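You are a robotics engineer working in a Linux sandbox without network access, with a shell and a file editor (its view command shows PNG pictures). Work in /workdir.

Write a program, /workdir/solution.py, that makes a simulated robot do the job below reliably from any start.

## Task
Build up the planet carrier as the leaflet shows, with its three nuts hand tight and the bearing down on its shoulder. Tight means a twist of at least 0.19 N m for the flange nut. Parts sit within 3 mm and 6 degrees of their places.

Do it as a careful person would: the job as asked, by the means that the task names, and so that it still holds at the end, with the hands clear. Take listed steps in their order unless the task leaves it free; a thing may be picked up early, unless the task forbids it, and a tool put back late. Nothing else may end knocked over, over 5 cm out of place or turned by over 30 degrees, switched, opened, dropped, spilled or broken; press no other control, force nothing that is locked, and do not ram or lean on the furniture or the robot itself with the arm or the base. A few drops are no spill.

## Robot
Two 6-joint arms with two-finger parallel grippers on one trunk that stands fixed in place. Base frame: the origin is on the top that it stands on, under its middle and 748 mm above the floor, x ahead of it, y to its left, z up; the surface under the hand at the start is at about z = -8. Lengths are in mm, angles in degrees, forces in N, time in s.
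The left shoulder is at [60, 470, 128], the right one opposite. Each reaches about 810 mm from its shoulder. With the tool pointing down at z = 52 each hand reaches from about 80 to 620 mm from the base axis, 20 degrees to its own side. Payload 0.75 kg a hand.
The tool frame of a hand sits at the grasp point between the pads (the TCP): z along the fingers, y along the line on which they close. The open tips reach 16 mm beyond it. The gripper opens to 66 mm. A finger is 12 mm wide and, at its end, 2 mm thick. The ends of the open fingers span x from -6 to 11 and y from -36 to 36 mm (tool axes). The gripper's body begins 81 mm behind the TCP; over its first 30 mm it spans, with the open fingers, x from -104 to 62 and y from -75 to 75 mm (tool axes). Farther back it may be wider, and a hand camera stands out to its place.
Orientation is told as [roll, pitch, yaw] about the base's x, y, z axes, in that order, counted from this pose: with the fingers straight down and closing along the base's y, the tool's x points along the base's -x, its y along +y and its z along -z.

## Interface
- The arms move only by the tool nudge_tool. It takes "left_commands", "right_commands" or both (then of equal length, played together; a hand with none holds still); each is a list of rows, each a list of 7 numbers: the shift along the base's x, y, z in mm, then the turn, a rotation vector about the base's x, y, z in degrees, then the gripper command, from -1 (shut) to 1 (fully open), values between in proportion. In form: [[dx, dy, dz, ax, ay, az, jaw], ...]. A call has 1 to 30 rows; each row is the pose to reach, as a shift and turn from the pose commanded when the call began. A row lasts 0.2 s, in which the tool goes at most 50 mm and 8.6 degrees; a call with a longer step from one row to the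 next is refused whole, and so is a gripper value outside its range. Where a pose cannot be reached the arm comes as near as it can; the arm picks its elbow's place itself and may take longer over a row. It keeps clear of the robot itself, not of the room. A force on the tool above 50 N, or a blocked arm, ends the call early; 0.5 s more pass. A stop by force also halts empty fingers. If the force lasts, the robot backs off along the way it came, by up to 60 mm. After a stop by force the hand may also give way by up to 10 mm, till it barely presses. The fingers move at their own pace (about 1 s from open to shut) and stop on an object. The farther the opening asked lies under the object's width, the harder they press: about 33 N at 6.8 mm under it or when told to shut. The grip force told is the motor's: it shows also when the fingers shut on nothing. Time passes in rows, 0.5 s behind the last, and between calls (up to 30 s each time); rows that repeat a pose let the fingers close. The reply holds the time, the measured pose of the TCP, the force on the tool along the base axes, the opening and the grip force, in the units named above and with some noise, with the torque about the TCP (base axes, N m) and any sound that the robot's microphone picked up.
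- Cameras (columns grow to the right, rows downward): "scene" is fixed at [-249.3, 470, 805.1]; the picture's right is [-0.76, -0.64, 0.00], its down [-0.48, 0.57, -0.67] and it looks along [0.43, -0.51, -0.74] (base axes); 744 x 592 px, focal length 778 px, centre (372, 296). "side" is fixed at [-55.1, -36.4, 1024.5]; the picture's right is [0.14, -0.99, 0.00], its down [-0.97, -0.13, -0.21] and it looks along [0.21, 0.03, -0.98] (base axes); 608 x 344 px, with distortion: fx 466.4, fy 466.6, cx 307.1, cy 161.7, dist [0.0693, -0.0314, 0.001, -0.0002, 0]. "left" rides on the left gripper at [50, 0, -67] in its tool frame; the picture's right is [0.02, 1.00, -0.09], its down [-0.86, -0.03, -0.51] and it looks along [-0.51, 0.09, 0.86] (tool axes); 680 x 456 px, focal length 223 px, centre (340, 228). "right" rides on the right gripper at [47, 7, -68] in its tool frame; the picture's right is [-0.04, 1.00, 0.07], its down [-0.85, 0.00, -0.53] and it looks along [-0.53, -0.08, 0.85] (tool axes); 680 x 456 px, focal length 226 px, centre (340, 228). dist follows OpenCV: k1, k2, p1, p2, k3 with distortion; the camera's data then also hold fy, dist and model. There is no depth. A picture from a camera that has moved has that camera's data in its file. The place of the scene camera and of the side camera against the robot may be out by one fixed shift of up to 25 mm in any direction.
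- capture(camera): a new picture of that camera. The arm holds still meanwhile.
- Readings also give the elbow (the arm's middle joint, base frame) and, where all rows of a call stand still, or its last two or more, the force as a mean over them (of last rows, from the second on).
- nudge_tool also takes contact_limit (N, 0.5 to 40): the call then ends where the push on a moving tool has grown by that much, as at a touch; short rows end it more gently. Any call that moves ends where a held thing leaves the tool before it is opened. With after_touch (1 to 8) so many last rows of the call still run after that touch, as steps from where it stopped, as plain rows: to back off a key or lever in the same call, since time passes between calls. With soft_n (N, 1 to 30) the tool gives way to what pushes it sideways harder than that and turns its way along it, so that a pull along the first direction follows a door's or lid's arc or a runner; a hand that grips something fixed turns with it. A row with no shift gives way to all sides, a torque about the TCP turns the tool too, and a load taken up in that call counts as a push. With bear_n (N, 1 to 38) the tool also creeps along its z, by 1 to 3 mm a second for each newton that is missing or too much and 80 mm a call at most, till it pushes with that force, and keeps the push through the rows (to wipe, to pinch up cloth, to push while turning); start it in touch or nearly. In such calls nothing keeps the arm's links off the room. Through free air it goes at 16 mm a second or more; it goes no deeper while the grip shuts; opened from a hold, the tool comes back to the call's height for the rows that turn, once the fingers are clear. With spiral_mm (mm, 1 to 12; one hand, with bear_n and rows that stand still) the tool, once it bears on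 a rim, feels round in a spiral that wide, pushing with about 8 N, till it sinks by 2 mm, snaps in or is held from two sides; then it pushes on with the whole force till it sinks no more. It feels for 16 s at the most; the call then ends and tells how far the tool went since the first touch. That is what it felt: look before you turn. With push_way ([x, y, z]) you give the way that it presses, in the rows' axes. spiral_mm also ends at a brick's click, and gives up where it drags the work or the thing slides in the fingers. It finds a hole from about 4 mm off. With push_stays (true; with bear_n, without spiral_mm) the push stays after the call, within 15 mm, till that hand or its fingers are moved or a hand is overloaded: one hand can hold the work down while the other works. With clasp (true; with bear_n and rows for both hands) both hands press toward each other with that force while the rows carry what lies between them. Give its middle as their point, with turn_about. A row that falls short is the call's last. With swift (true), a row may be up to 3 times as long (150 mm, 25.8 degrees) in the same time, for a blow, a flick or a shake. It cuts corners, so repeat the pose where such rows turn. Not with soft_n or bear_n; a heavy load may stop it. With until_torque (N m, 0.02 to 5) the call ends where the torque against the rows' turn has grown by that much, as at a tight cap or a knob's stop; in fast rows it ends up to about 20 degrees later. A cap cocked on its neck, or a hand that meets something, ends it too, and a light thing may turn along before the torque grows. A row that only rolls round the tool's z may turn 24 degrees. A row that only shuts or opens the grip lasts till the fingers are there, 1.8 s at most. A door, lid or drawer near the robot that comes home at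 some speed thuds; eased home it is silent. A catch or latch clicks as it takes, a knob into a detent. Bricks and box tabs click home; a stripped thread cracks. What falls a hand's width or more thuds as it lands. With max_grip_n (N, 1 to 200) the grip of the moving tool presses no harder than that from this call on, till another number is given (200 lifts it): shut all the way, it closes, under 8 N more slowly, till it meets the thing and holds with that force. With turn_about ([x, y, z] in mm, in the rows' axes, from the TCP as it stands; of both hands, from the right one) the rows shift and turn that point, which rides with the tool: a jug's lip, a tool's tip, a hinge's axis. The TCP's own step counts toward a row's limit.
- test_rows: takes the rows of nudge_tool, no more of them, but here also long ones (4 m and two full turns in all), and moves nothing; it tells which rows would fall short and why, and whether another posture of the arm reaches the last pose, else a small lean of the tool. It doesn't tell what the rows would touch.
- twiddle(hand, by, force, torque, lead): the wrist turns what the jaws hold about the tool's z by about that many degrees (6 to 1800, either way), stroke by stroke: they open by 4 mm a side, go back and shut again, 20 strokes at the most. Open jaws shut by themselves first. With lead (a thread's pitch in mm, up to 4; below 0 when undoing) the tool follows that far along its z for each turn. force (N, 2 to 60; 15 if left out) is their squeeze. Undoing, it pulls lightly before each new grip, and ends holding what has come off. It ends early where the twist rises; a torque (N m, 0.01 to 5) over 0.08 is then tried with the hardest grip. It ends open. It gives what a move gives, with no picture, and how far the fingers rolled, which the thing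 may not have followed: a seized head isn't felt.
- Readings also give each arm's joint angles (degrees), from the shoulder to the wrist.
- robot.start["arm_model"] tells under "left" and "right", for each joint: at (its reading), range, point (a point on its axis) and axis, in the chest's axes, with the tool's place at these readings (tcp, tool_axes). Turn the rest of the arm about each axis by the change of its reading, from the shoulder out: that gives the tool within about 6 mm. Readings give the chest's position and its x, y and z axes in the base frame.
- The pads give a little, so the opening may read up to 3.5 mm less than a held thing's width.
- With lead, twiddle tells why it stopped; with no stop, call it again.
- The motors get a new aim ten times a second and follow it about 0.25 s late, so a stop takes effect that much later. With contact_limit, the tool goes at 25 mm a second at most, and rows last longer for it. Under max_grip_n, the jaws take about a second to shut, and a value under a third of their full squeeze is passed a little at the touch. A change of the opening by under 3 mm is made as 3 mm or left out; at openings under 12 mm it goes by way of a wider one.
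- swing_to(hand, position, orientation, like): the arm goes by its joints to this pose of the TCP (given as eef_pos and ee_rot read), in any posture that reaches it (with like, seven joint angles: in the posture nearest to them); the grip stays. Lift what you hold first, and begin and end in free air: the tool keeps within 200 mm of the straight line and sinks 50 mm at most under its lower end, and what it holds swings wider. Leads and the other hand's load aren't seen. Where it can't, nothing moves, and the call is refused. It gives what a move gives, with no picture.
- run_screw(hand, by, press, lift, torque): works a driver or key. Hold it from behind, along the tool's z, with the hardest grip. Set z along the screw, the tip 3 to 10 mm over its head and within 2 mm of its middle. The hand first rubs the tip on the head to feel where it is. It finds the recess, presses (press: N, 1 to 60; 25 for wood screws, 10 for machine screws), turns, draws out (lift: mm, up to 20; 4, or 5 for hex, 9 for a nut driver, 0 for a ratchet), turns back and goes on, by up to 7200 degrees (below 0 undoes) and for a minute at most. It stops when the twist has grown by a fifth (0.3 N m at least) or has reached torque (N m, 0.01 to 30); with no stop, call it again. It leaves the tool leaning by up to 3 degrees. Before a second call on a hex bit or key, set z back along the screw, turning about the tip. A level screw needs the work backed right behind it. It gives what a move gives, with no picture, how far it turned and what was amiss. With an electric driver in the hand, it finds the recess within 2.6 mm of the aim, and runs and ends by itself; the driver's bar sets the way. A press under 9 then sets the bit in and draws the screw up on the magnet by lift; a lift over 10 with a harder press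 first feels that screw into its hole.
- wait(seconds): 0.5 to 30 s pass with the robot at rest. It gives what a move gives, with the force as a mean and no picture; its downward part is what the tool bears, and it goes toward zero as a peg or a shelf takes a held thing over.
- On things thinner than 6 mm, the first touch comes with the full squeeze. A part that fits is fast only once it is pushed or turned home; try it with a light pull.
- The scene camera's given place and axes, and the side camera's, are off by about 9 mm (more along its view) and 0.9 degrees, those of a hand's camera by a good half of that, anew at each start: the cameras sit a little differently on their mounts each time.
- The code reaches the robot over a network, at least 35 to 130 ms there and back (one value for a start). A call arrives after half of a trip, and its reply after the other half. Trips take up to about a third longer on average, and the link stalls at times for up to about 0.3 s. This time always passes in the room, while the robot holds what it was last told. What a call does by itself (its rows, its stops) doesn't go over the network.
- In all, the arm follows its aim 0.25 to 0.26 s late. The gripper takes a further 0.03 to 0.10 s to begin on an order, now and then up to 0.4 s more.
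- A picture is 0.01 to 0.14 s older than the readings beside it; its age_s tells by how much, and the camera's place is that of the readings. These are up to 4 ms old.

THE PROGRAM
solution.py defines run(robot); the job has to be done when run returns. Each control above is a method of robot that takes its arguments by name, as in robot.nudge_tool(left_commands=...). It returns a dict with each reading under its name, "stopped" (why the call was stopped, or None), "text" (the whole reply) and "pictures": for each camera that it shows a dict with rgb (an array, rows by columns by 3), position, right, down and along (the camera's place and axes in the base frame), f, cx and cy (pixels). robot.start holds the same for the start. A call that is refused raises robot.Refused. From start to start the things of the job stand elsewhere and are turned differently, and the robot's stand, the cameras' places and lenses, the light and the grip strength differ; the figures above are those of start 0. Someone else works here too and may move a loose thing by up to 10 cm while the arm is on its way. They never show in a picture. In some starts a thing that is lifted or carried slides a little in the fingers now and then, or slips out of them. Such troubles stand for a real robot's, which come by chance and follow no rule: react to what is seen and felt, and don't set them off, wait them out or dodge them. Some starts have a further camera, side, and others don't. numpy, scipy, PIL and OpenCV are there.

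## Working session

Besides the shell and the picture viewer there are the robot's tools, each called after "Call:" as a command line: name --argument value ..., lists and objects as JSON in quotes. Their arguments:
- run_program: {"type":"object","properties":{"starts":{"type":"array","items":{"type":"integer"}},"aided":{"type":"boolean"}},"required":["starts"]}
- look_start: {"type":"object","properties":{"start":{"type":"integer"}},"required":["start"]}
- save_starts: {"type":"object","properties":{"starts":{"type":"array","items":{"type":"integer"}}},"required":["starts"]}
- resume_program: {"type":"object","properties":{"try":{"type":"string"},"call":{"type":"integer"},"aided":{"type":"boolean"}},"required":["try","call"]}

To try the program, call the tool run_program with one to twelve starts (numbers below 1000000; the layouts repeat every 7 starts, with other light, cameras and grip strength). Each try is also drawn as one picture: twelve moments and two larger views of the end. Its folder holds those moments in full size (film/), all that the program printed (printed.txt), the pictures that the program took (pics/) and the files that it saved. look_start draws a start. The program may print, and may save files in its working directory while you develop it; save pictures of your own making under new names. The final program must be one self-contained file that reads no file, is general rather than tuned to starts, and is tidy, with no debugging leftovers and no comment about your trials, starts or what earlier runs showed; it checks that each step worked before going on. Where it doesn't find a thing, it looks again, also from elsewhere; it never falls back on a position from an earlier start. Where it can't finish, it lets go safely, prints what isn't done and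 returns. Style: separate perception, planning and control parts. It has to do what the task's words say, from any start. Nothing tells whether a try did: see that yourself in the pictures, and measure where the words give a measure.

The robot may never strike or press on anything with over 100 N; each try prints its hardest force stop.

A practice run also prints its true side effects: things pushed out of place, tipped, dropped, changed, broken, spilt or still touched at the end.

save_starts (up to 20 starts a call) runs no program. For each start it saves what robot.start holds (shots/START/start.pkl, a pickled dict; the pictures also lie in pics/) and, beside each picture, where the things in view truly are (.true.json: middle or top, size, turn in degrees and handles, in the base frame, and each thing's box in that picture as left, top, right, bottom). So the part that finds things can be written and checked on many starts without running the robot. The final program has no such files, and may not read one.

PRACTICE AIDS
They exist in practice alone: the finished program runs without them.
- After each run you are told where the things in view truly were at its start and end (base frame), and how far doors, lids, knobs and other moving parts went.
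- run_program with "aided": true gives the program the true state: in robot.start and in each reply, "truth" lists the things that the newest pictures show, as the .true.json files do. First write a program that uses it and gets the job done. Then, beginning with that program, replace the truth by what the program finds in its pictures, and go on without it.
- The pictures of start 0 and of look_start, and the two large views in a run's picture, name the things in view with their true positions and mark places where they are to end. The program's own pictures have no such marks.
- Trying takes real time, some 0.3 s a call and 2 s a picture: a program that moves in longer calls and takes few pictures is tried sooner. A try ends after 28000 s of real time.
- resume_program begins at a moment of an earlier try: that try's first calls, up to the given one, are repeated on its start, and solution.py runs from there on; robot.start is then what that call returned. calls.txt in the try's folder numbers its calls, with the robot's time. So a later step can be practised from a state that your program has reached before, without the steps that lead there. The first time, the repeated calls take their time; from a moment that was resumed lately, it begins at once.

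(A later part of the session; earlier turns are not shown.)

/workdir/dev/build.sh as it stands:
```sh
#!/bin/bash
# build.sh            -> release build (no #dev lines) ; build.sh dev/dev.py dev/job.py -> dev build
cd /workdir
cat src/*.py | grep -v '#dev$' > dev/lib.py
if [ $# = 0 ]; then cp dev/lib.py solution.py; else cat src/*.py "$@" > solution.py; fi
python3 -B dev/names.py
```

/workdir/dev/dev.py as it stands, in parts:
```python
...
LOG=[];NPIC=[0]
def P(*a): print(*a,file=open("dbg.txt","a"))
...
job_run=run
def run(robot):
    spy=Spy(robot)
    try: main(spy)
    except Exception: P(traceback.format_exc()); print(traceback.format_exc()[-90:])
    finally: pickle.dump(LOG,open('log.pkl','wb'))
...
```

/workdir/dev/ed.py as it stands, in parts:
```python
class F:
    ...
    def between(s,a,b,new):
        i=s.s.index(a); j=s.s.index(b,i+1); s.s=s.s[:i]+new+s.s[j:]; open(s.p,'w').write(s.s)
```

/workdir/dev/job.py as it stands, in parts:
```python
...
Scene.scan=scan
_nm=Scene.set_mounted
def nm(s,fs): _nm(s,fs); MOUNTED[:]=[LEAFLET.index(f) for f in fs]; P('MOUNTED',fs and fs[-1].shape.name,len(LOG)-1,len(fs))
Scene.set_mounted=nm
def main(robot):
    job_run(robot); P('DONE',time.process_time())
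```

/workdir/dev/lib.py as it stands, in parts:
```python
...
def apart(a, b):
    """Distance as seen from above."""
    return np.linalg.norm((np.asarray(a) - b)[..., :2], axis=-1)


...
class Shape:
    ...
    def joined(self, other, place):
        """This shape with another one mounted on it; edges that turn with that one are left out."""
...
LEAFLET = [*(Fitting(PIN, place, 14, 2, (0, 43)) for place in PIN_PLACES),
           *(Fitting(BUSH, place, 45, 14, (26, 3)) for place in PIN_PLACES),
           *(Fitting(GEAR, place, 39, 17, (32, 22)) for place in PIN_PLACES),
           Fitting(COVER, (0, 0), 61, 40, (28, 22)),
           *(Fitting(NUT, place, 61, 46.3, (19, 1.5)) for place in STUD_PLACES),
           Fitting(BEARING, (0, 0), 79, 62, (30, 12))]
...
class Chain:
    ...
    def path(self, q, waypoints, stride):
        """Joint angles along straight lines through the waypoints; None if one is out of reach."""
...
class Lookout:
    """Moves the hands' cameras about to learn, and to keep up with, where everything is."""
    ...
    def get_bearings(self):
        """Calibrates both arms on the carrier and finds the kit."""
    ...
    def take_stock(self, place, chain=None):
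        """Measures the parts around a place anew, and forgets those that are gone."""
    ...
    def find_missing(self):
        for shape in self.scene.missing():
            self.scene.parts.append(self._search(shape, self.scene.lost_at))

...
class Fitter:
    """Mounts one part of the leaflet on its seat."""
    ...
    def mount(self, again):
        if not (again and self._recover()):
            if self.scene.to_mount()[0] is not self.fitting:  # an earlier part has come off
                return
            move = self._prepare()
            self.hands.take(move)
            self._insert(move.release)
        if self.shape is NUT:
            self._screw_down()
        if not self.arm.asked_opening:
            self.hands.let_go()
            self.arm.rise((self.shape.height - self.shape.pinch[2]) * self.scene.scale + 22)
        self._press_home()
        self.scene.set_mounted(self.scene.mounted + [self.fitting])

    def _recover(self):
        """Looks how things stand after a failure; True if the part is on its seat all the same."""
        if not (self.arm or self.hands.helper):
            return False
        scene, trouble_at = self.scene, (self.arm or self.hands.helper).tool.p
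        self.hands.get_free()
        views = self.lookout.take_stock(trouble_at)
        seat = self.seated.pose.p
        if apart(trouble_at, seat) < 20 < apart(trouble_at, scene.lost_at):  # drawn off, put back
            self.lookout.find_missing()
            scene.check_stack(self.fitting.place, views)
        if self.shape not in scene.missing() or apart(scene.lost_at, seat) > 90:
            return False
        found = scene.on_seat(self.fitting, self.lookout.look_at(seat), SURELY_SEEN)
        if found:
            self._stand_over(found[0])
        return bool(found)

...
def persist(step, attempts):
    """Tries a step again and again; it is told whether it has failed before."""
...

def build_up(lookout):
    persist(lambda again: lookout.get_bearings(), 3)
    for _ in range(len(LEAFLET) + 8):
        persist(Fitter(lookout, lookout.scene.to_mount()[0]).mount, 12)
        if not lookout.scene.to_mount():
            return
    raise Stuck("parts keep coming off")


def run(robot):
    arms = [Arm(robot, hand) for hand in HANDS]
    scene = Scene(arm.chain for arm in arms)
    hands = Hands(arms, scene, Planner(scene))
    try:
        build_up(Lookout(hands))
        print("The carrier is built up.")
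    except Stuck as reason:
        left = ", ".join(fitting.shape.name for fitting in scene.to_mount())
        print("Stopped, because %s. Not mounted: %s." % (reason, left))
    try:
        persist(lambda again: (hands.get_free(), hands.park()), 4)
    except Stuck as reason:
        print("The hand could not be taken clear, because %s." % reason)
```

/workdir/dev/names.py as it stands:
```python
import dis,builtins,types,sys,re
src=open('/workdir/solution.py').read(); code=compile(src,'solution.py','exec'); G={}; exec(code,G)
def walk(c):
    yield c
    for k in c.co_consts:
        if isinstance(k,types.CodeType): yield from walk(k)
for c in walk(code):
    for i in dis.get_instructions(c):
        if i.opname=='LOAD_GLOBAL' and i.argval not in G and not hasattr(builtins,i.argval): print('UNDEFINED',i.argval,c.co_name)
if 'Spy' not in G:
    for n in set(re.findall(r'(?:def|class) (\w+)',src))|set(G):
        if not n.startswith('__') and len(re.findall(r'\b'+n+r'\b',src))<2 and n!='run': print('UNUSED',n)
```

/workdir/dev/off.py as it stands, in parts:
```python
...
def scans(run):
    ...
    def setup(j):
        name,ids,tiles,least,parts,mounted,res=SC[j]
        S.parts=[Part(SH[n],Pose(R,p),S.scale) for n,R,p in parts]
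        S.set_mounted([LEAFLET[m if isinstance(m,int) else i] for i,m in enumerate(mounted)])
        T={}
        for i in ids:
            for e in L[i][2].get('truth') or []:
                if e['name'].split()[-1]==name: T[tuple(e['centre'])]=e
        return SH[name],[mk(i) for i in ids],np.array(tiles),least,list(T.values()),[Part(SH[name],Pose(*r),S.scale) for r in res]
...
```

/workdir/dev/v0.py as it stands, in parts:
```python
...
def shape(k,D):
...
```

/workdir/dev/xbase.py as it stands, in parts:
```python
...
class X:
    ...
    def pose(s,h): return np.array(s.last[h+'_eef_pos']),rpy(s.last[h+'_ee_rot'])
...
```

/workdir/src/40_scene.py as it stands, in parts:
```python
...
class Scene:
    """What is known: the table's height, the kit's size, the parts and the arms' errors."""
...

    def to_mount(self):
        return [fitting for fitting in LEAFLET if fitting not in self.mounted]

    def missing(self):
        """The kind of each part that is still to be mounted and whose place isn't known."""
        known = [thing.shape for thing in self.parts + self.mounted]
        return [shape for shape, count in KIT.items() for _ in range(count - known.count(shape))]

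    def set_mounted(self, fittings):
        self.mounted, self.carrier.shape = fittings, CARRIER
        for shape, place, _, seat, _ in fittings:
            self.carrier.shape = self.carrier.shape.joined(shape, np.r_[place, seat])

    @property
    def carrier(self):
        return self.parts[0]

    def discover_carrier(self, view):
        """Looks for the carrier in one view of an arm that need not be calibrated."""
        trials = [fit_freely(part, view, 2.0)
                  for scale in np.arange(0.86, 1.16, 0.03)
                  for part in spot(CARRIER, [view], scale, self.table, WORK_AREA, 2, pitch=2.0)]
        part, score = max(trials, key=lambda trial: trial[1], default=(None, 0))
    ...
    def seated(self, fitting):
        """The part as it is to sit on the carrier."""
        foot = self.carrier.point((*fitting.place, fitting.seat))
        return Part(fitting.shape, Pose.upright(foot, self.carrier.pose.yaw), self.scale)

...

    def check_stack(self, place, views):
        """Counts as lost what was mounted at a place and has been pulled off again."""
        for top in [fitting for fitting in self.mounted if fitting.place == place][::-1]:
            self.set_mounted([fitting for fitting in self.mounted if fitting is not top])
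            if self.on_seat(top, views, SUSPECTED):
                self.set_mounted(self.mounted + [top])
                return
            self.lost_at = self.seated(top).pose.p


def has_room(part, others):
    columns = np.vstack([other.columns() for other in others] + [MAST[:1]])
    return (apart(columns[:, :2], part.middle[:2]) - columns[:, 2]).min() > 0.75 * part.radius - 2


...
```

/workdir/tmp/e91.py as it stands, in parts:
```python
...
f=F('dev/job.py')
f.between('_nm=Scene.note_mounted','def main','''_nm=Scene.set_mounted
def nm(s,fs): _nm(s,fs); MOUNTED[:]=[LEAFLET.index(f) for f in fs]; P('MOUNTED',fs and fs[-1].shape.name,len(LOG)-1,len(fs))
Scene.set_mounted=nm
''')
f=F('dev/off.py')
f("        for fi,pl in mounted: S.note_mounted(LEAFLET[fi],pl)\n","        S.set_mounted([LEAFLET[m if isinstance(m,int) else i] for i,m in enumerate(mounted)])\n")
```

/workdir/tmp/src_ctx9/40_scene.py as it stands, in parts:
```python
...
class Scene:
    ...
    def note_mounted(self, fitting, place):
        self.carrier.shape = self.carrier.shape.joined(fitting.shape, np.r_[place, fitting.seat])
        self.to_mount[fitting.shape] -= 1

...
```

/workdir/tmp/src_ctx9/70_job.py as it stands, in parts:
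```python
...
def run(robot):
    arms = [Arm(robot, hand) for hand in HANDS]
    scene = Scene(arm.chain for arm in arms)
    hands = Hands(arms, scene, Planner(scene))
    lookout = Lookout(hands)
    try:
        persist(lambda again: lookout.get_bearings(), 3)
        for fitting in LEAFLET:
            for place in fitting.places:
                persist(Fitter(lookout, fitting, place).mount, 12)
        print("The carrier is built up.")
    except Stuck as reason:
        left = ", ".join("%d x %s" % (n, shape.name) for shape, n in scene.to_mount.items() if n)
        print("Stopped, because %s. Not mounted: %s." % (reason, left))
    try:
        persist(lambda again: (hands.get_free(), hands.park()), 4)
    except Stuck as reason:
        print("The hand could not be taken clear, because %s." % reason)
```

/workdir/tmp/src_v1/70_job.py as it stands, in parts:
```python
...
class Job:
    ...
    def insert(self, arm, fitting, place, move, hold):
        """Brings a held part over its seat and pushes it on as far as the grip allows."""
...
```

```bash
cd /workdir && cat > tmp/e94.py <<'E'
import sys; sys.path.insert(0,'dev')
from ed import F
f=F('70')
f('''            if self.scene.to_mount()[0] is not self.fitting:  # an earlier part has come off
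                return
''','')
f('''        self.scene.set_mounted(self.scene.mounted + [self.fitting])''','''        self.scene.note_mounted(self.fitting)''')
f('''        views = self.lookout.take_stock(trouble_at)
        seat = self.seated.pose.p
        if apart(trouble_at, seat) < 20 < apart(trouble_at, scene.lost_at):  # drawn off, put back
            self.lookout.find_missing()
            scene.check_stack(self.fitting.place, views)
''','''        self.lookout.take_stock(trouble_at)
        seat = self.seated.pose.p
''')
f.between('def build_up(lookout):','def run(robot):','')
f('''    try:
        build_up(Lookout(hands))
''','''    lookout = Lookout(hands)
    try:
        persist(lambda again: lookout.get_bearings(), 3)
        for fitting in LEAFLET:
            persist(Fitter(lookout, fitting).mount, 12)
''')
f('''for fitting in scene.to_mount())''','''for fitting in LEAFLET[len(scene.mounted):])''')
f=F('40')
f.between('''
    def check_stack(''','''

def has_room''','')
f('''    def to_mount(self):
        return [fitting for fitting in LEAFLET if fitting not in self.mounted]

''','')
f.between('''    def set_mounted(''','''    @property
    def carrier''','''    def note_mounted(self, fitting):
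        foot = np.r_[fitting.place, fitting.seat]
        self.carrier.shape = self.carrier.shape.joined(fitting.shape, foot)
        self.mounted.append(fitting)

''')
f=F('dev/job.py')
f.between('_nm=Scene.set_mounted','def main','''_nm=Scene.note_mounted
def nm(s,f): _nm(s,f); MOUNTED.append(LEAFLET.index(f)); P('MOUNTED',f.shape.name,len(LOG)-1)
Scene.note_mounted=nm
''')
f=F('dev/off.py')
f("        S.set_mounted([LEAFLET[m if isinstance(m,int) else i] for i,m in enumerate(mounted)])\n","        S.mounted=[]\n        for f in LEAFLET[:len(mounted)]: S.note_mounted(f)\n")
E
cp -r src tmp/src_ctx9_stack; python3 tmp/e94.py; dev/build.sh dev/dev.py dev/job.py; sed -n 310,340p src/40_scene.py | grep -v '#dev'; grep -B6 "FAILURE.*\(gear\|bush\) is not on" runs/02[5-9]*/dbg.txt | grep "FAILURE\|on_seat\|pressed" | cut -c6-100
```

```text
                    gone.append(part)
        return gone

    def seated(self, fitting):
        """The part as it is to sit on the carrier."""
        foot = self.carrier.point((*fitting.place, fitting.seat))
        return Part(fitting.shape, Pose.upright(foot, self.carrier.pose.yaw), self.scale)

    def way(self, fitting):
        """How far a part slides from where it meets its counterpart till it is home."""
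        return (fitting.entry - fitting.seat) * self.scale

    def on_seat(self, fitting, views, least):
        """The part that the views show on its counterpart and how far it stands proud, or None."""
        seated, way, big = self.seated(fitting), self.way(fitting), fitting.shape is COVER
        part = align(seated, views, self.parts, np.outer(np.arange(-2, way + 4, 0.5), UP),
                     (0.0,) if big else all_turns(fitting.shape))
        slack = np.r_[0.15, 0.15, 3.0, 0.2 * DEG, 0.2 * DEG, 0.1] * (10 if big else 1)
        part = fit(part, views, self.parts, slack)
        score, proud = agreement(part, views, self.parts), part.pose.p[2] - seated.pose.p[2]
        return (part, proud) if score > least and proud < way - 0.5 else None


def has_room(part, others):
    columns = np.vstack([other.columns() for other in others] + [MAST[:1]])
    return (apart(columns[:, :2], part.middle[:2]) - columns[:, 2]).min() > 0.75 * part.radius - 2


def likeliest(trials, least):
    """Of parts with their scores, the best first, those that reach `least` and don't overlap."""
025_start43/dbg.txt-pressed 18.2
025_start43/dbg.txt-on_seat gear 18.13 0.68 0.2
025_start43/dbg.txt-on_seat gear 18.34 0.75 0.1
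025_start43/dbg.txt:FAILURE 623 the gear is not on its seat
025_start43/dbg.txt-on_seat gear 17.57 0.77 0.3
025_start43/dbg.txt-on_seat gear 18.25 0.79 0.1
025_start43/dbg.txt:FAILURE 640 the gear is not on its seat
025_start43/dbg.txt-on_seat gear 17.21 0.77 0.2
025_start43/dbg.txt-on_seat gear 18.4 0.79 0.1
025_start43/dbg.txt:FAILURE 657 the gear is not on its seat
025_start43/dbg.txt-on_seat gear 17.56 0.76 0.3
025_start43/dbg.txt-on_seat gear 18.36 0.8 0.1
025_start43/dbg.txt:FAILURE 674 the gear is not on its seat
025_start43/dbg.txt-on_seat gear 17.2 0.76 0.3
025_start43/dbg.txt-on_seat gear 18.39 0.77 0.1
025_start43/dbg.txt:FAILURE 691 the gear is not on its seat
027_start52/dbg.txt-pressed 12.1
027_start52/dbg.txt-on_seat bush 9.0 0.39 0.1
027_start52/dbg.txt-on_seat bush 2.04 0.18 0.0
027_start52/dbg.txt:FAILURE 492 the bush is not on its seat
```

```bash
cd /workdir && dev/build.sh && awk 'length>100' solution.py | head; wc -l solution.py; grep -n "#dev\|truth\| P(" solution.py | head; cp solution.py tmp/release_a.py; cp -r src tmp/src_ctx9a
```

```text
2387 solution.py
```

Call:
run_program --starts '[100,101,102,103,104,105,106,107,108,109,110,111]'

```text
start 100: the program ran to its end; ended at 1875 s after 1485 calls; force stops 0; side effects: none; picture: runs/030_start100/film.png
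truly, at the start (base frame, mm): planet pin middle [41.0, 150.0, 15.0], turned -67.0 degrees; flanged bush middle [128.0, 170.0, 5.0], turned -100.0 degrees; planet gear middle [232.0, 158.0, 4.0], turned -69.0 degrees; planet pin middle [62.0, 198.0, 15.0], turned -106.0 degrees; flanged bush middle [113.0, 236.0, 5.0], turned -108.0 degrees; planet gear middle [170.0, 266.0, 4.0], turned -87.0 degrees; planet pin middle [2.0, 231.0, 15.0], turned -112.0 degrees; flanged bush middle [92.0, 291.0, 5.0], turned -117.0 degrees; planet gear middle [250.0, 384.0, 4.0], turned -37.0 degrees; carrier cover middle [205.0, -234.0, 13.0], turned -73.0 degrees; blue-sealed bearing middle [270.0, -346.0, -1.0], turned -78.0 degrees; flange nut middle [8.0, -83.0, -1.0], turned -34.0 degrees; flange nut middle [24.0, -221.0, -1.0], turned -81.0 degrees; flange nut middle [76.0, -305.0, -1.0], turned -127.0 degrees; leaflet middle [417.0, 145.0, 117.0], turned -72.0 degrees; planet carrier middle [218.0, -7.0, 24.0], turned -99.0 degrees
truly, at the end (base frame, mm): planet pin middle [205.0, 32.0, 17.0], turned -23.0 degrees; flanged bush middle [259.0, -15.0, 19.0], turned -111.0 degrees; planet gear middle [260.0, -15.0, 21.0], turned -88.0 degrees; planet pin middle [260.0, -14.0, 17.0], turned -99.0 degrees; flanged bush middle [205.0, 32.0, 19.0], turned -49.0 degrees; planet gear middle [205.0, 32.0, 21.0], turned -44.0 degrees; planet pin middle [192.0, -39.0, 17.0], turned -50.0 degrees; flanged bush middle [192.0, -39.0, 19.0], turned -101.0 degrees; planet gear middle [192.0, -39.0, 21.0], turned 8.0 degrees; carrier cover middle [219.0, -7.0, 53.0], turned -100.0 degrees; blue-sealed bearing middle [219.0, -7.0, 61.0], turned 175.0 degrees; flange nut middle [237.0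, -56.0, 46.0], turned -10.0 degrees; flange nut middle [253.0, 33.0, 46.0], turned -71.0 degrees; flange nut middle [167.0, 2.0, 46.0], turned 107.0 degrees; leaflet middle [417.0, 145.0, 117.0], turned -72.0 degrees; planet carrier middle [219.0, -7.0, 24.0], turned -100.0 degrees
The carrier is built up.

start 101: the program ran to its end; ended at 2336 s after 1775 calls; force stops 0; side effects: none; picture: runs/030_start101/film.png
truly, at the start (base frame, mm): planet pin middle [206.0, 202.0, 16.0], turned -106.0 degrees; flanged bush middle [77.0, 130.0, 7.0], turned -111.0 degrees; planet gear middle [242.0, 130.0, 6.0], turned -89.0 degrees; planet pin middle [38.0, 158.0, 16.0], turned -100.0 degrees; flanged bush middle [118.0, 213.0, 7.0], turned -64.0 degrees; planet gear middle [277.0, 230.0, 6.0], turned -96.0 degrees; planet pin middle [86.0, 299.0, 16.0], turned -85.0 degrees; flanged bush middle [315.0, 282.0, 7.0], turned -97.0 degrees; planet gear middle [236.0, 326.0, 6.0], turned -74.0 degrees; carrier cover middle [188.0, -174.0, 14.0], turned -88.0 degrees; blue-sealed bearing middle [209.0, -387.0, 1.0], turned -74.0 degrees; flange nut middle [53.0, -119.0, 2.0], turned -112.0 degrees; flange nut middle [-4.0, -199.0, 2.0], turned -66.0 degrees; flange nut middle [55.0, -308.0, 2.0], turned -83.0 degrees; leaflet middle [462.0, -23.0, 136.0], turned -80.0 degrees; planet carrier middle [201.0, -19.0, 24.0], turned -67.0 degrees
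truly, at the end (base frame, mm): planet pin middle [249.0, -38.0, 18.0], turned -153.0 degrees; flanged bush middle [249.0, -38.0, 20.0], turned -27.0 degrees; planet gear middle [248.0, -38.0, 22.0], turned -138.0 degrees; planet pin middle [200.0, 8.0, 18.0], turned 177.0 degrees; flanged bush middle [200.0, 8.0, 20.0], turned -127.0 degrees; planet gear middle [200.0, 8.0, 22.0], turned 173.0 degrees; planet pin middle [185.0, -57.0, 18.0], turned -70.0 degrees; flanged bush middle [185.0, -57.0, 20.0], turned 30.0 degrees; planet gear middle [185.0, -57.0, 22.0], turned -81.0 degrees; carrier cover middle [211.0, -29.0, 51.0], turned -103.0 degrees; blue-sealed bearing middle [211.0, -29.0, 59.0], turned -35.0 degrees; flange nut middle [244.0, 6.0, 45.0], turned 126.0 degrees; flange nut middle [164.0, -18.0, 45.0], turned 68.0 degrees; flange nut middle [226.0, -75.0, 45.0], turned -172.0 degrees; planet carrier middle [211.0, -29.0, 24.0], turned -103.0 degrees; leaflet middle [462.0, -23.0, 136.0], turned -80.0 degrees
The carrier is built up.

start 102: the program ran to its end; ended at 1755 s after 1456 calls; force stops 0; side effects: none; picture: runs/030_start102/film.png
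truly, at the start (base frame, mm): planet pin middle [59.0, 129.0, 11.0], turned -76.0 degrees; flanged bush middle [20.0, 106.0, 3.0], turned -58.0 degrees; planet gear middle [215.0, 135.0, 1.0], turned -67.0 degrees; planet pin middle [66.0, 188.0, 11.0], turned -100.0 degrees; flanged bush middle [166.0, 206.0, 3.0], turned -52.0 degrees; planet gear middle [272.0, 273.0, 1.0], turned -101.0 degrees; planet pin middle [73.0, 260.0, 11.0], turned -92.0 degrees; flanged bush middle [108.0, 300.0, 3.0], turned -80.0 degrees; planet gear middle [180.0, 371.0, 1.0], turned -130.0 degrees; carrier cover middle [207.0, -210.0, 9.0], turned -81.0 degrees; blue-sealed bearing middle [316.0, -318.0, -3.0], turned -51.0 degrees; flange nut middle [132.0, -88.0, -3.0], turned -97.0 degrees; flange nut middle [21.0, -229.0, -3.0], turned -48.0 degrees; flange nut middle [56.0, -206.0, -3.0], turned -44.0 degrees; planet carrier middle [223.0, -6.0, 20.0], turned -132.0 degrees; leaflet middle [457.0, 44.0, 132.0], turned -98.0 degrees
truly, at the end (base frame, mm): planet pin middle [255.0, -34.0, 13.0], turned -89.0 degrees; flanged bush middle [188.0, -21.0, 16.0], turned 98.0 degrees; planet gear middle [255.0, -34.0, 18.0], turned -114.0 degrees; planet pin middle [233.0, 30.0, 13.0], turned -53.0 degrees; flanged bush middle [255.0, -34.0, 16.0], turned -97.0 degrees; planet gear middle [233.0, 31.0, 18.0], turned -57.0 degrees; planet pin middle [188.0, -21.0, 13.0], turned -84.0 degrees; flanged bush middle [233.0, 30.0, 16.0], turned -51.0 degrees; planet gear middle [188.0, -21.0, 18.0], turned -148.0 degrees; carrier cover middle [225.0, -9.0, 48.0], turned -11.0 degrees; blue-sealed bearing middle [225.0, -9.0, 56.0], turned -143.0 degrees; flange nut middle [273.0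, 7.0, 41.0], turned 34.0 degrees; flange nut middle [216.0, -57.0, 41.0], turned 94.0 degrees; flange nut middle [188.0, 25.0, 41.0], turned 156.0 degrees; planet carrier middle [226.0, -8.0, 20.0], turned -132.0 degrees; leaflet middle [457.0, 44.0, 132.0], turned -98.0 degrees
The carrier is built up.

start 103: the program ran to its end; ended at 1767 s after 1432 calls; force stops 0; side effects: none; picture: runs/030_start103/film.png
truly, at the start (base frame, mm): planet pin middle [74.0, 164.0, 16.0], turned -116.0 degrees; flanged bush middle [226.0, 139.0, 6.0], turned -114.0 degrees; planet gear middle [300.0, 132.0, 5.0], turned -80.0 degrees; planet pin middle [74.0, 220.0, 16.0], turned -96.0 degrees; flanged bush middle [0.0, 213.0, 6.0], turned -68.0 degrees; planet gear middle [299.0, 252.0, 5.0], turned -86.0 degrees; planet pin middle [177.0, 230.0, 16.0], turned -98.0 degrees; flanged bush middle [74.0, 314.0, 6.0], turned -44.0 degrees; planet gear middle [178.0, 384.0, 5.0], turned -71.0 degrees; carrier cover middle [262.0, -213.0, 14.0], turned -49.0 degrees; blue-sealed bearing middle [319.0, -336.0, 0.0], turned -115.0 degrees; flange nut middle [85.0, -39.0, 0.0], turned -84.0 degrees; flange nut middle [29.0, -179.0, 0.0], turned -86.0 degrees; flange nut middle [40.0, -224.0, 0.0], turned -92.0 degrees; leaflet middle [492.0, 93.0, 126.0], turned -81.0 degrees; planet carrier middle [213.0, 14.0, 25.0], turned -95.0 degrees
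truly, at the end (base frame, mm): planet pin middle [196.0, 52.0, 18.0], turned -125.0 degrees; flanged bush middle [256.0, 8.0, 21.0], turned -128.0 degrees; planet gear middle [256.0, 8.0, 23.0], turned -75.0 degrees; planet pin middle [188.0, -22.0, 18.0], turned -59.0 degrees; flanged bush middle [196.0, 52.0, 21.0], turned -92.0 degrees; planet gear middle [196.0, 52.0, 23.0], turned -6.0 degrees; planet pin middle [256.0, 9.0, 18.0], turned -112.0 degrees; flanged bush middle [188.0, -22.0, 21.0], turned -17.0 degrees; planet gear middle [188.0, -22.0, 23.0], turned -110.0 degrees; carrier cover middle [214.0, 13.0, 55.0], turned 24.0 degrees; blue-sealed bearing middle [213.0, 13.0, 64.0], turned 160.0 degrees; flange nut middle [236.0, -36.0, 48.0], turned -75.0 degrees; flange nut middle [159.0, 18.0, 48.0], turned -75.0 degrees; flange nut middle [245.0, 57.0, 48.0], turned 43.0 degrees; planet carrier middle [213.0, 13.0, 25.0], turned -96.0 degrees; leaflet middle [492.0, 93.0, 126.0], turned -81.0 degrees
The carrier is built up.

start 104: the program ran to its end; ended at 1809 s after 1543 calls; force stops 0; side effects: none; picture: runs/030_start104/film.png
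truly, at the start (base frame, mm): planet pin middle [72.0, 182.0, 16.0], turned -97.0 degrees; flanged bush middle [188.0, 120.0, 6.0], turned -78.0 degrees; planet gear middle [270.0, 146.0, 5.0], turned -85.0 degrees; planet pin middle [18.0, 145.0, 16.0], turned -72.0 degrees; flanged bush middle [126.0, 262.0, 6.0], turned -107.0 degrees; planet gear middle [270.0, 254.0, 5.0], turned -109.0 degrees; planet pin middle [93.0, 219.0, 16.0], turned -135.0 degrees; flanged bush middle [112.0, 324.0, 6.0], turned -75.0 degrees; planet gear middle [319.0, 343.0, 5.0], turned -48.0 degrees; carrier cover middle [248.0, -206.0, 14.0], turned -89.0 degrees; blue-sealed bearing middle [191.0, -341.0, 0.0], turned -95.0 degrees; flange nut middle [73.0, -130.0, 1.0], turned -95.0 degrees; flange nut middle [23.0, -129.0, 1.0], turned -123.0 degrees; flange nut middle [23.0, -180.0, 1.0], turned -128.0 degrees; leaflet middle [453.0, 61.0, 135.0], turned -93.0 degrees; planet carrier middle [175.0, -30.0, 24.0], turned -74.0 degrees
truly, at the end (base frame, mm): planet pin middle [213.0, -23.0, 18.0], turned -86.0 degrees; flanged bush middle [213.0, -23.0, 20.0], turned -83.0 degrees; planet gear middle [213.0, -23.0, 22.0], turned -93.0 degrees; planet pin middle [165.0, -73.0, 18.0], turned -67.0 degrees; flanged bush middle [145.0, -5.0, 20.0], turned -142.0 degrees; planet gear middle [146.0, -5.0, 22.0], turned -43.0 degrees; planet pin middle [145.0, -5.0, 18.0], turned -157.0 degrees; flanged bush middle [165.0, -73.0, 20.0], turned -41.0 degrees; planet gear middle [165.0, -73.0, 22.0], turned -75.0 degrees; carrier cover middle [175.0, -34.0, 53.0], turned -73.0 degrees; blue-sealed bearing middle [174.0, -33.0, 61.0], turned -82.0 degrees; flange nut middle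 [187.0, 16.0, 46.0], turned -84.0 degrees; flange nut middle [125.0, -48.0, 46.0], turned -144.0 degrees; flange nut middle [211.0, -69.0, 46.0], turned -146.0 degrees; planet carrier middle [174.0, -34.0, 24.0], turned -74.0 degrees; leaflet middle [453.0, 61.0, 135.0], turned -93.0 degrees
The carrier is built up.

start 105: the program ran to its end; ended at 1558 s after 1329 calls; force stops 0; side effects: none; picture: runs/030_start105/film.png
truly, at the start (base frame, mm): planet pin middle [13.0, 131.0, 15.0], turned -48.0 degrees; flanged bush middle [65.0, 132.0, 6.0], turned -73.0 degrees; planet gear middle [268.0, 180.0, 4.0], turned -90.0 degrees; planet pin middle [25.0, 200.0, 15.0], turned -117.0 degrees; flanged bush middle [164.0, 147.0, 6.0], turned -113.0 degrees; planet gear middle [240.0, 276.0, 4.0], turned -117.0 degrees; planet pin middle [83.0, 243.0, 15.0], turned -98.0 degrees; flanged bush middle [142.0, 235.0, 6.0], turned -108.0 degrees; planet gear middle [272.0, 342.0, 4.0], turned -28.0 degrees; carrier cover middle [206.0, -212.0, 13.0], turned -66.0 degrees; blue-sealed bearing middle [185.0, -370.0, -1.0], turned -119.0 degrees; flange nut middle [17.0, -185.0, -1.0], turned -105.0 degrees; flange nut middle [71.0, -242.0, -1.0], turned -97.0 degrees; flange nut middle [68.0, -292.0, -1.0], turned -85.0 degrees; leaflet middle [485.0, 49.0, 129.0], turned -82.0 degrees; planet carrier middle [183.0, -40.0, 25.0], turned -130.0 degrees
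truly, at the end (base frame, mm): planet pin middle [143.0, -53.0, 18.0], turned 47.0 degrees; flanged bush middle [193.0, 6.0, 21.0], turned -64.0 degrees; planet gear middle [218.0, -66.0, 22.0], turned -115.0 degrees; planet pin middle [218.0, -67.0, 18.0], turned -85.0 degrees; flanged bush middle [218.0, -66.0, 21.0], turned -148.0 degrees; planet gear middle [193.0, 6.0, 22.0], turned -90.0 degrees; planet pin middle [193.0, 5.0, 18.0], turned -79.0 degrees; flanged bush middle [143.0, -53.0, 21.0], turned -109.0 degrees; planet gear middle [143.0, -52.0, 22.0], turned -12.0 degrees; carrier cover middle [185.0, -38.0, 56.0], turned -10.0 degrees; blue-sealed bearing middle [185.0, -37.0, 66.0], turned -79.0 degrees; flange nut middle [238.0, -19.0, 49.0], turned -144.0 degrees; flange nut middle [142.0, -2.0, 49.0], turned -143.0 degrees; flange nut middle [175.0, -93.0, 49.0], turned -83.0 degrees; planet carrier middle [185.0, -38.0, 25.0], turned -130.0 degrees; leaflet middle [485.0, 49.0, 129.0], turned -82.0 degrees
The carrier is built up.

start 106: the program ran to its end; ended at 1839 s after 1494 calls; force stops 0; side effects: none; picture: runs/030_start106/film.png
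truly, at the start (base frame, mm): planet pin middle [77.0, 27.0, 17.0], turned -42.0 degrees; flanged bush middle [149.0, 44.0, 8.0], turned -101.0 degrees; planet gear middle [273.0, 51.0, 7.0], turned -43.0 degrees; planet pin middle [197.0, 217.0, 17.0], turned -94.0 degrees; flanged bush middle [104.0, 110.0, 8.0], turned -68.0 degrees; planet gear middle [281.0, 183.0, 7.0], turned -81.0 degrees; planet pin middle [39.0, 90.0, 17.0], turned -62.0 degrees; flanged bush middle [7.0, 217.0, 8.0], turned -81.0 degrees; planet gear middle [178.0, 269.0, 7.0], turned -17.0 degrees; carrier cover middle [295.0, -251.0, 15.0], turned -59.0 degrees; blue-sealed bearing middle [216.0, -459.0, 2.0], turned -51.0 degrees; flange nut middle [54.0, -96.0, 2.0], turned -101.0 degrees; flange nut middle [33.0, -261.0, 2.0], turned -54.0 degrees; flange nut middle [120.0, -237.0, 2.0], turned -95.0 degrees; planet carrier middle [230.0, -57.0, 25.0], turned -105.0 degrees; leaflet middle [522.0, -101.0, 127.0], turned -92.0 degrees
truly, at the end (base frame, mm): planet pin middle [204.0, -64.0, 18.0], turned 26.0 degrees; flanged bush middle [272.0, -69.0, 21.0], turned -136.0 degrees; planet gear middle [271.0, -69.0, 23.0], turned 68.0 degrees; planet pin middle [272.0, -69.0, 18.0], turned 11.0 degrees; flanged bush middle [242.0, -8.0, 21.0], turned -22.0 degrees; planet gear middle [242.0, -8.0, 23.0], turned -32.0 degrees; planet pin middle [242.0, -8.0, 18.0], turned -143.0 degrees; flanged bush middle [204.0, -64.0, 21.0], turned 135.0 degrees; planet gear middle [204.0, -64.0, 23.0], turned 160.0 degrees; carrier cover middle [240.0, -47.0, 53.0], turned -4.0 degrees; blue-sealed bearing middle [240.0, -47.0, 61.0], turned 5.0 degrees; flange nut middle [236.0, -96.0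, 46.0], turned -140.0 degrees; flange nut middle [199.0, -19.0, 46.0], turned 159.0 degrees; flange nut middle [284.0, -26.0, 46.0], turned 40.0 degrees; planet carrier middle [239.0, -47.0, 25.0], turned -124.0 degrees; leaflet middle [522.0, -101.0, 127.0], turned -92.0 degrees
The carrier is built up.

start 107: the program ran to its end; ended at 1697 s after 1400 calls; force stops 0; side effects: none; picture: runs/030_start107/film.png
truly, at the start (base frame, mm): planet pin middle [41.0, 150.0, 15.0], turned -67.0 degrees; flanged bush middle [128.0, 170.0, 5.0], turned -100.0 degrees; planet gear middle [232.0, 158.0, 4.0], turned -69.0 degrees; planet pin middle [62.0, 198.0, 15.0], turned -106.0 degrees; flanged bush middle [113.0, 236.0, 5.0], turned -108.0 degrees; planet gear middle [170.0, 266.0, 4.0], turned -87.0 degrees; planet pin middle [2.0, 231.0, 15.0], turned -112.0 degrees; flanged bush middle [92.0, 291.0, 5.0], turned -117.0 degrees; planet gear middle [250.0, 384.0, 4.0], turned -37.0 degrees; carrier cover middle [205.0, -234.0, 13.0], turned -73.0 degrees; blue-sealed bearing middle [271.0, -346.0, -1.0], turned -78.0 degrees; flange nut middle [8.0, -83.0, -1.0], turned -34.0 degrees; flange nut middle [24.0, -221.0, -1.0], turned -81.0 degrees; flange nut middle [76.0, -305.0, -1.0], turned -127.0 degrees; leaflet middle [417.0, 145.0, 117.0], turned -72.0 degrees; planet carrier middle [218.0, -6.0, 24.0], turned -99.0 degrees
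truly, at the end (base frame, mm): planet pin middle [205.0, 40.0, 17.0], turned -145.0 degrees; flanged bush middle [259.0, -6.0, 19.0], turned -107.0 degrees; planet gear middle [259.0, -5.0, 21.0], turned -84.0 degrees; planet pin middle [260.0, -6.0, 17.0], turned -97.0 degrees; flanged bush middle [205.0, 40.0, 19.0], turned -167.0 degrees; planet gear middle [205.0, 40.0, 21.0], turned -44.0 degrees; planet pin middle [193.0, -30.0, 17.0], turned -69.0 degrees; flanged bush middle [192.0, -30.0, 19.0], turned -96.0 degrees; planet gear middle [192.0, -30.0, 21.0], turned 9.0 degrees; carrier cover middle [219.0, 1.0, 53.0], turned -100.0 degrees; blue-sealed bearing middle [219.0, 2.0, 61.0], turned 174.0 degrees; flange nut middle [237.0, -48.0, 46.0], turned -9.0 degrees; flange nut middle [252.0, 41.0, 46.0], turned -70.0 degrees; flange nut middle [167.0, 10.0, 46.0], turned 111.0 degrees; leaflet middle [417.0, 145.0, 117.0], turned -72.0 degrees; planet carrier middle [219.0, 1.0, 24.0], turned -100.0 degrees
The carrier is built up.

start 108: the program ran to its end; ended at 1735 s after 1369 calls; force stops 0; side effects: none; picture: runs/030_start108/film.png
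truly, at the start (base frame, mm): planet pin middle [206.0, 202.0, 16.0], turned -106.0 degrees; flanged bush middle [77.0, 130.0, 7.0], turned -111.0 degrees; planet gear middle [242.0, 130.0, 6.0], turned -89.0 degrees; planet pin middle [38.0, 158.0, 16.0], turned -100.0 degrees; flanged bush middle [118.0, 213.0, 7.0], turned -64.0 degrees; planet gear middle [277.0, 230.0, 6.0], turned -96.0 degrees; planet pin middle [87.0, 299.0, 16.0], turned -85.0 degrees; flanged bush middle [315.0, 282.0, 7.0], turned -97.0 degrees; planet gear middle [236.0, 326.0, 6.0], turned -74.0 degrees; carrier cover middle [188.0, -174.0, 14.0], turned -88.0 degrees; blue-sealed bearing middle [209.0, -387.0, 1.0], turned -74.0 degrees; flange nut middle [53.0, -119.0, 2.0], turned -112.0 degrees; flange nut middle [-4.0, -199.0, 2.0], turned -67.0 degrees; flange nut middle [55.0, -308.0, 2.0], turned -83.0 degrees; leaflet middle [462.0, -23.0, 136.0], turned -80.0 degrees; planet carrier middle [201.0, -19.0, 24.0], turned -67.0 degrees
truly, at the end (base frame, mm): planet pin middle [237.0, -7.0, 18.0], turned -116.0 degrees; flanged bush middle [237.0, -7.0, 20.0], turned -123.0 degrees; planet gear middle [237.0, -7.0, 22.0], turned -105.0 degrees; planet pin middle [172.0, 5.0, 18.0], turned -151.0 degrees; flanged bush middle [172.0, 5.0, 20.0], turned -86.0 degrees; planet gear middle [172.0, 5.0, 22.0], turned 5.0 degrees; planet pin middle [194.0, -58.0, 18.0], turned -34.0 degrees; flanged bush middle [194.0, -57.0, 20.0], turned 44.0 degrees; planet gear middle [194.0, -57.0, 22.0], turned -49.0 degrees; carrier cover middle [201.0, -20.0, 51.0], turned -70.0 degrees; blue-sealed bearing middle [201.0, -20.0, 59.0], turned -24.0 degrees; flange nut middle [210.0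, 27.0, 45.0], turned 160.0 degrees; flange nut middle [156.0, -36.0, 45.0], turned 98.0 degrees; flange nut middle [238.0, -52.0, 45.0], turned -143.0 degrees; planet carrier middle [201.0, -20.0, 24.0], turned -70.0 degrees; leaflet middle [462.0, -23.0, 136.0], turned -80.0 degrees
The carrier is built up.

start 109: the program ran to its end; ended at 1842 s after 1494 calls; force stops 0; side effects: none; picture: runs/030_start109/film.png
truly, at the start (base frame, mm): planet pin middle [59.0, 129.0, 11.0], turned -76.0 degrees; flanged bush middle [20.0, 106.0, 3.0], turned -58.0 degrees; planet gear middle [215.0, 135.0, 1.0], turned -67.0 degrees; planet pin middle [66.0, 188.0, 11.0], turned -100.0 degrees; flanged bush middle [166.0, 206.0, 3.0], turned -52.0 degrees; planet gear middle [272.0, 273.0, 1.0], turned -101.0 degrees; planet pin middle [73.0, 260.0, 11.0], turned -92.0 degrees; flanged bush middle [108.0, 300.0, 3.0], turned -80.0 degrees; planet gear middle [180.0, 371.0, 1.0], turned -130.0 degrees; carrier cover middle [207.0, -210.0, 9.0], turned -81.0 degrees; blue-sealed bearing middle [316.0, -318.0, -3.0], turned -51.0 degrees; flange nut middle [132.0, -88.0, -3.0], turned -97.0 degrees; flange nut middle [21.0, -229.0, -3.0], turned -48.0 degrees; flange nut middle [56.0, -206.0, -3.0], turned -44.0 degrees; leaflet middle [457.0, 44.0, 132.0], turned -98.0 degrees; planet carrier middle [223.0, -6.0, 20.0], turned -132.0 degrees
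truly, at the end (base frame, mm): planet pin middle [252.0, -32.0, 13.0], turned -87.0 degrees; flanged bush middle [185.0, -18.0, 16.0], turned -167.0 degrees; planet gear middle [252.0, -32.0, 18.0], turned -117.0 degrees; planet pin middle [231.0, 32.0, 13.0], turned -52.0 degrees; flanged bush middle [252.0, -32.0, 16.0], turned -95.0 degrees; planet gear middle [231.0, 33.0, 18.0], turned -59.0 degrees; planet pin middle [185.0, -18.0, 13.0], turned -78.0 degrees; flanged bush middle [231.0, 32.0, 16.0], turned -53.0 degrees; planet gear middle [186.0, -18.0, 18.0], turned -168.0 degrees; carrier cover middle [223.0, -7.0, 48.0], turned -12.0 degrees; blue-sealed bearing middle [223.0, -6.0, 56.0], turned -143.0 degrees; flange nut middle [270.0, 9.0, 41.0], turned 31.0 degrees; flange nut middle [212.0, -55.0, 41.0], turned 33.0 degrees; flange nut middle [186.0, 27.0, 41.0], turned 153.0 degrees; planet carrier middle [223.0, -6.0, 20.0], turned -132.0 degrees; leaflet middle [457.0, 44.0, 132.0], turned -98.0 degrees
The carrier is built up.

start 110: the program ran to its end; ended at 1752 s after 1446 calls; force stops 0; side effects: none; picture: runs/030_start110/film.png
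truly, at the start (base frame, mm): planet pin middle [74.0, 164.0, 16.0], turned -116.0 degrees; flanged bush middle [226.0, 139.0, 6.0], turned -114.0 degrees; planet gear middle [300.0, 132.0, 5.0], turned -80.0 degrees; planet pin middle [74.0, 220.0, 16.0], turned -96.0 degrees; flanged bush middle [0.0, 213.0, 6.0], turned -68.0 degrees; planet gear middle [299.0, 252.0, 5.0], turned -86.0 degrees; planet pin middle [177.0, 230.0, 16.0], turned -98.0 degrees; flanged bush middle [74.0, 314.0, 6.0], turned -44.0 degrees; planet gear middle [178.0, 384.0, 5.0], turned -71.0 degrees; carrier cover middle [262.0, -213.0, 14.0], turned -49.0 degrees; blue-sealed bearing middle [319.0, -336.0, 0.0], turned -115.0 degrees; flange nut middle [85.0, -39.0, 0.0], turned -84.0 degrees; flange nut middle [29.0, -179.0, 0.0], turned -86.0 degrees; flange nut middle [40.0, -224.0, 0.0], turned -92.0 degrees; planet carrier middle [213.0, 14.0, 25.0], turned -95.0 degrees; leaflet middle [492.0, 93.0, 126.0], turned -81.0 degrees
truly, at the end (base frame, mm): planet pin middle [255.0, 12.0, 18.0], turned -106.0 degrees; flanged bush middle [254.0, 13.0, 21.0], turned -128.0 degrees; planet gear middle [254.0, 12.0, 23.0], turned -72.0 degrees; planet pin middle [188.0, -19.0, 18.0], turned -63.0 degrees; flanged bush middle [194.0, 55.0, 21.0], turned -91.0 degrees; planet gear middle [194.0, 55.0, 23.0], turned -3.0 degrees; planet pin middle [194.0, 55.0, 18.0], turned -132.0 degrees; flanged bush middle [187.0, -19.0, 21.0], turned -19.0 degrees; planet gear middle [187.0, -19.0, 23.0], turned -75.0 degrees; carrier cover middle [212.0, 17.0, 55.0], turned 25.0 degrees; blue-sealed bearing middle [212.0, 16.0, 64.0], turned 161.0 degrees; flange nut middle [235.0, -33.0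, 48.0], turned -74.0 degrees; flange nut middle [243.0, 61.0, 48.0], turned 47.0 degrees; flange nut middle [158.0, 21.0, 48.0], turned -132.0 degrees; planet carrier middle [212.0, 16.0, 25.0], turned -95.0 degrees; leaflet middle [492.0, 93.0, 126.0], turned -81.0 degrees
The carrier is built up.

start 111: the program ran to its end; ended at 1486 s after 1263 calls; force stops 0; side effects: none; picture: runs/030_start111/film.png
truly, at the start (base frame, mm): planet pin middle [72.0, 182.0, 16.0], turned -97.0 degrees; flanged bush middle [188.0, 120.0, 6.0], turned -78.0 degrees; planet gear middle [270.0, 146.0, 5.0], turned -85.0 degrees; planet pin middle [18.0, 145.0, 16.0], turned -72.0 degrees; flanged bush middle [126.0, 262.0, 6.0], turned -107.0 degrees; planet gear middle [270.0, 254.0, 5.0], turned -109.0 degrees; planet pin middle [93.0, 219.0, 16.0], turned -135.0 degrees; flanged bush middle [112.0, 324.0, 6.0], turned -75.0 degrees; planet gear middle [319.0, 343.0, 5.0], turned -48.0 degrees; carrier cover middle [248.0, -206.0, 14.0], turned -89.0 degrees; blue-sealed bearing middle [191.0, -341.0, 0.0], turned -95.0 degrees; flange nut middle [73.0, -130.0, 1.0], turned -95.0 degrees; flange nut middle [23.0, -129.0, 1.0], turned -123.0 degrees; flange nut middle [23.0, -180.0, 1.0], turned -128.0 degrees; leaflet middle [453.0, 61.0, 135.0], turned -93.0 degrees; planet carrier middle [175.0, -30.0, 24.0], turned -74.0 degrees
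truly, at the end (base frame, mm): planet pin middle [214.0, -19.0, 18.0], turned -82.0 degrees; flanged bush middle [214.0, -20.0, 20.0], turned -82.0 degrees; planet gear middle [214.0, -20.0, 22.0], turned -93.0 degrees; planet pin middle [165.0, -69.0, 18.0], turned -67.0 degrees; flanged bush middle [147.0, -2.0, 20.0], turned -142.0 degrees; planet gear middle [147.0, -2.0, 22.0], turned -45.0 degrees; planet pin middle [147.0, -2.0, 18.0], turned -157.0 degrees; flanged bush middle [165.0, -69.0, 20.0], turned -38.0 degrees; planet gear middle [165.0, -70.0, 22.0], turned 99.0 degrees; carrier cover middle [175.0, -30.0, 53.0], turned -74.0 degrees; blue-sealed bearing middle [175.0, -30.0, 61.0], turned -58.0 degrees; flange nut middle [188.0, 20.0, 46.0], turned -87.0 degrees; flange nut middle [126.0, -43.0, 46.0], turned -149.0 degrees; flange nut middle [211.0, -66.0, 46.0], turned -27.0 degrees; planet carrier middle [175.0, -30.0, 24.0], turned -75.0 degrees; leaflet middle [453.0, 61.0, 135.0], turned -93.0 degrees
The carrier is built up.
```

```bash
cd /workdir; ls runs/030_start101 | head; sed -n '1000,1003p' runs/030_start101/calls.txt | cut -c1-600; ls runs/030_start101/pics | sed -n '400,406p'
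```

```text
calls.txt
film
film.png
pics
printed.txt
solution.py
1000 1262.5 s nudge_tool
1001 1264.4 s nudge_tool
1002 1267.8 s nudge_tool
1003 1268.0 s capture
651_left.png
654_left.json
654_left.png
657_left.json
657_left.png
665_left.json
665_left.png
```

View /workdir/runs/030_start101/film.png

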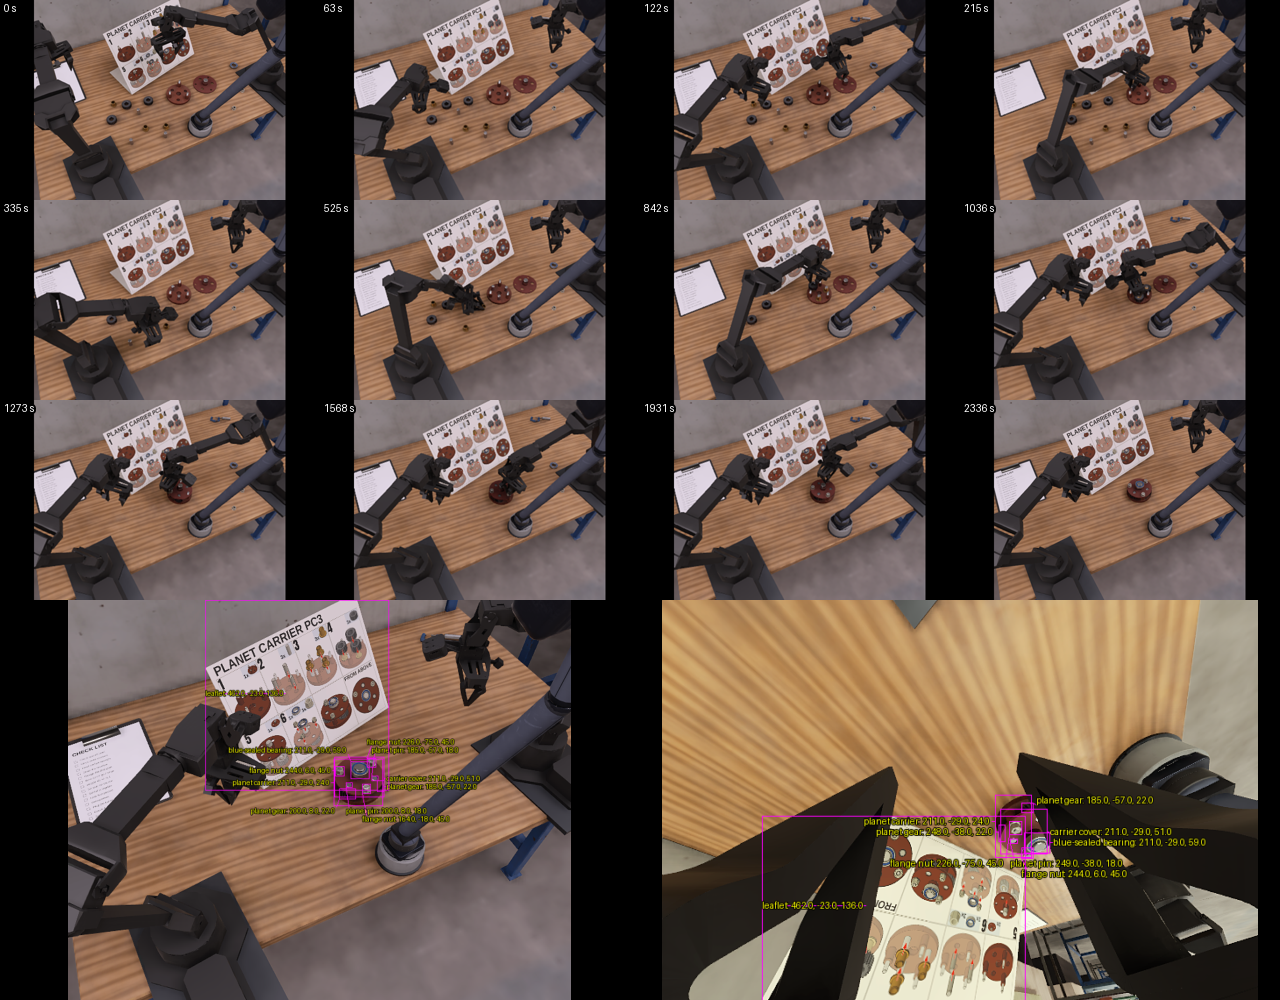

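```bash
cd /workdir && dev/build.sh dev/dev.py dev/job.py
```

```text
(no output)
```

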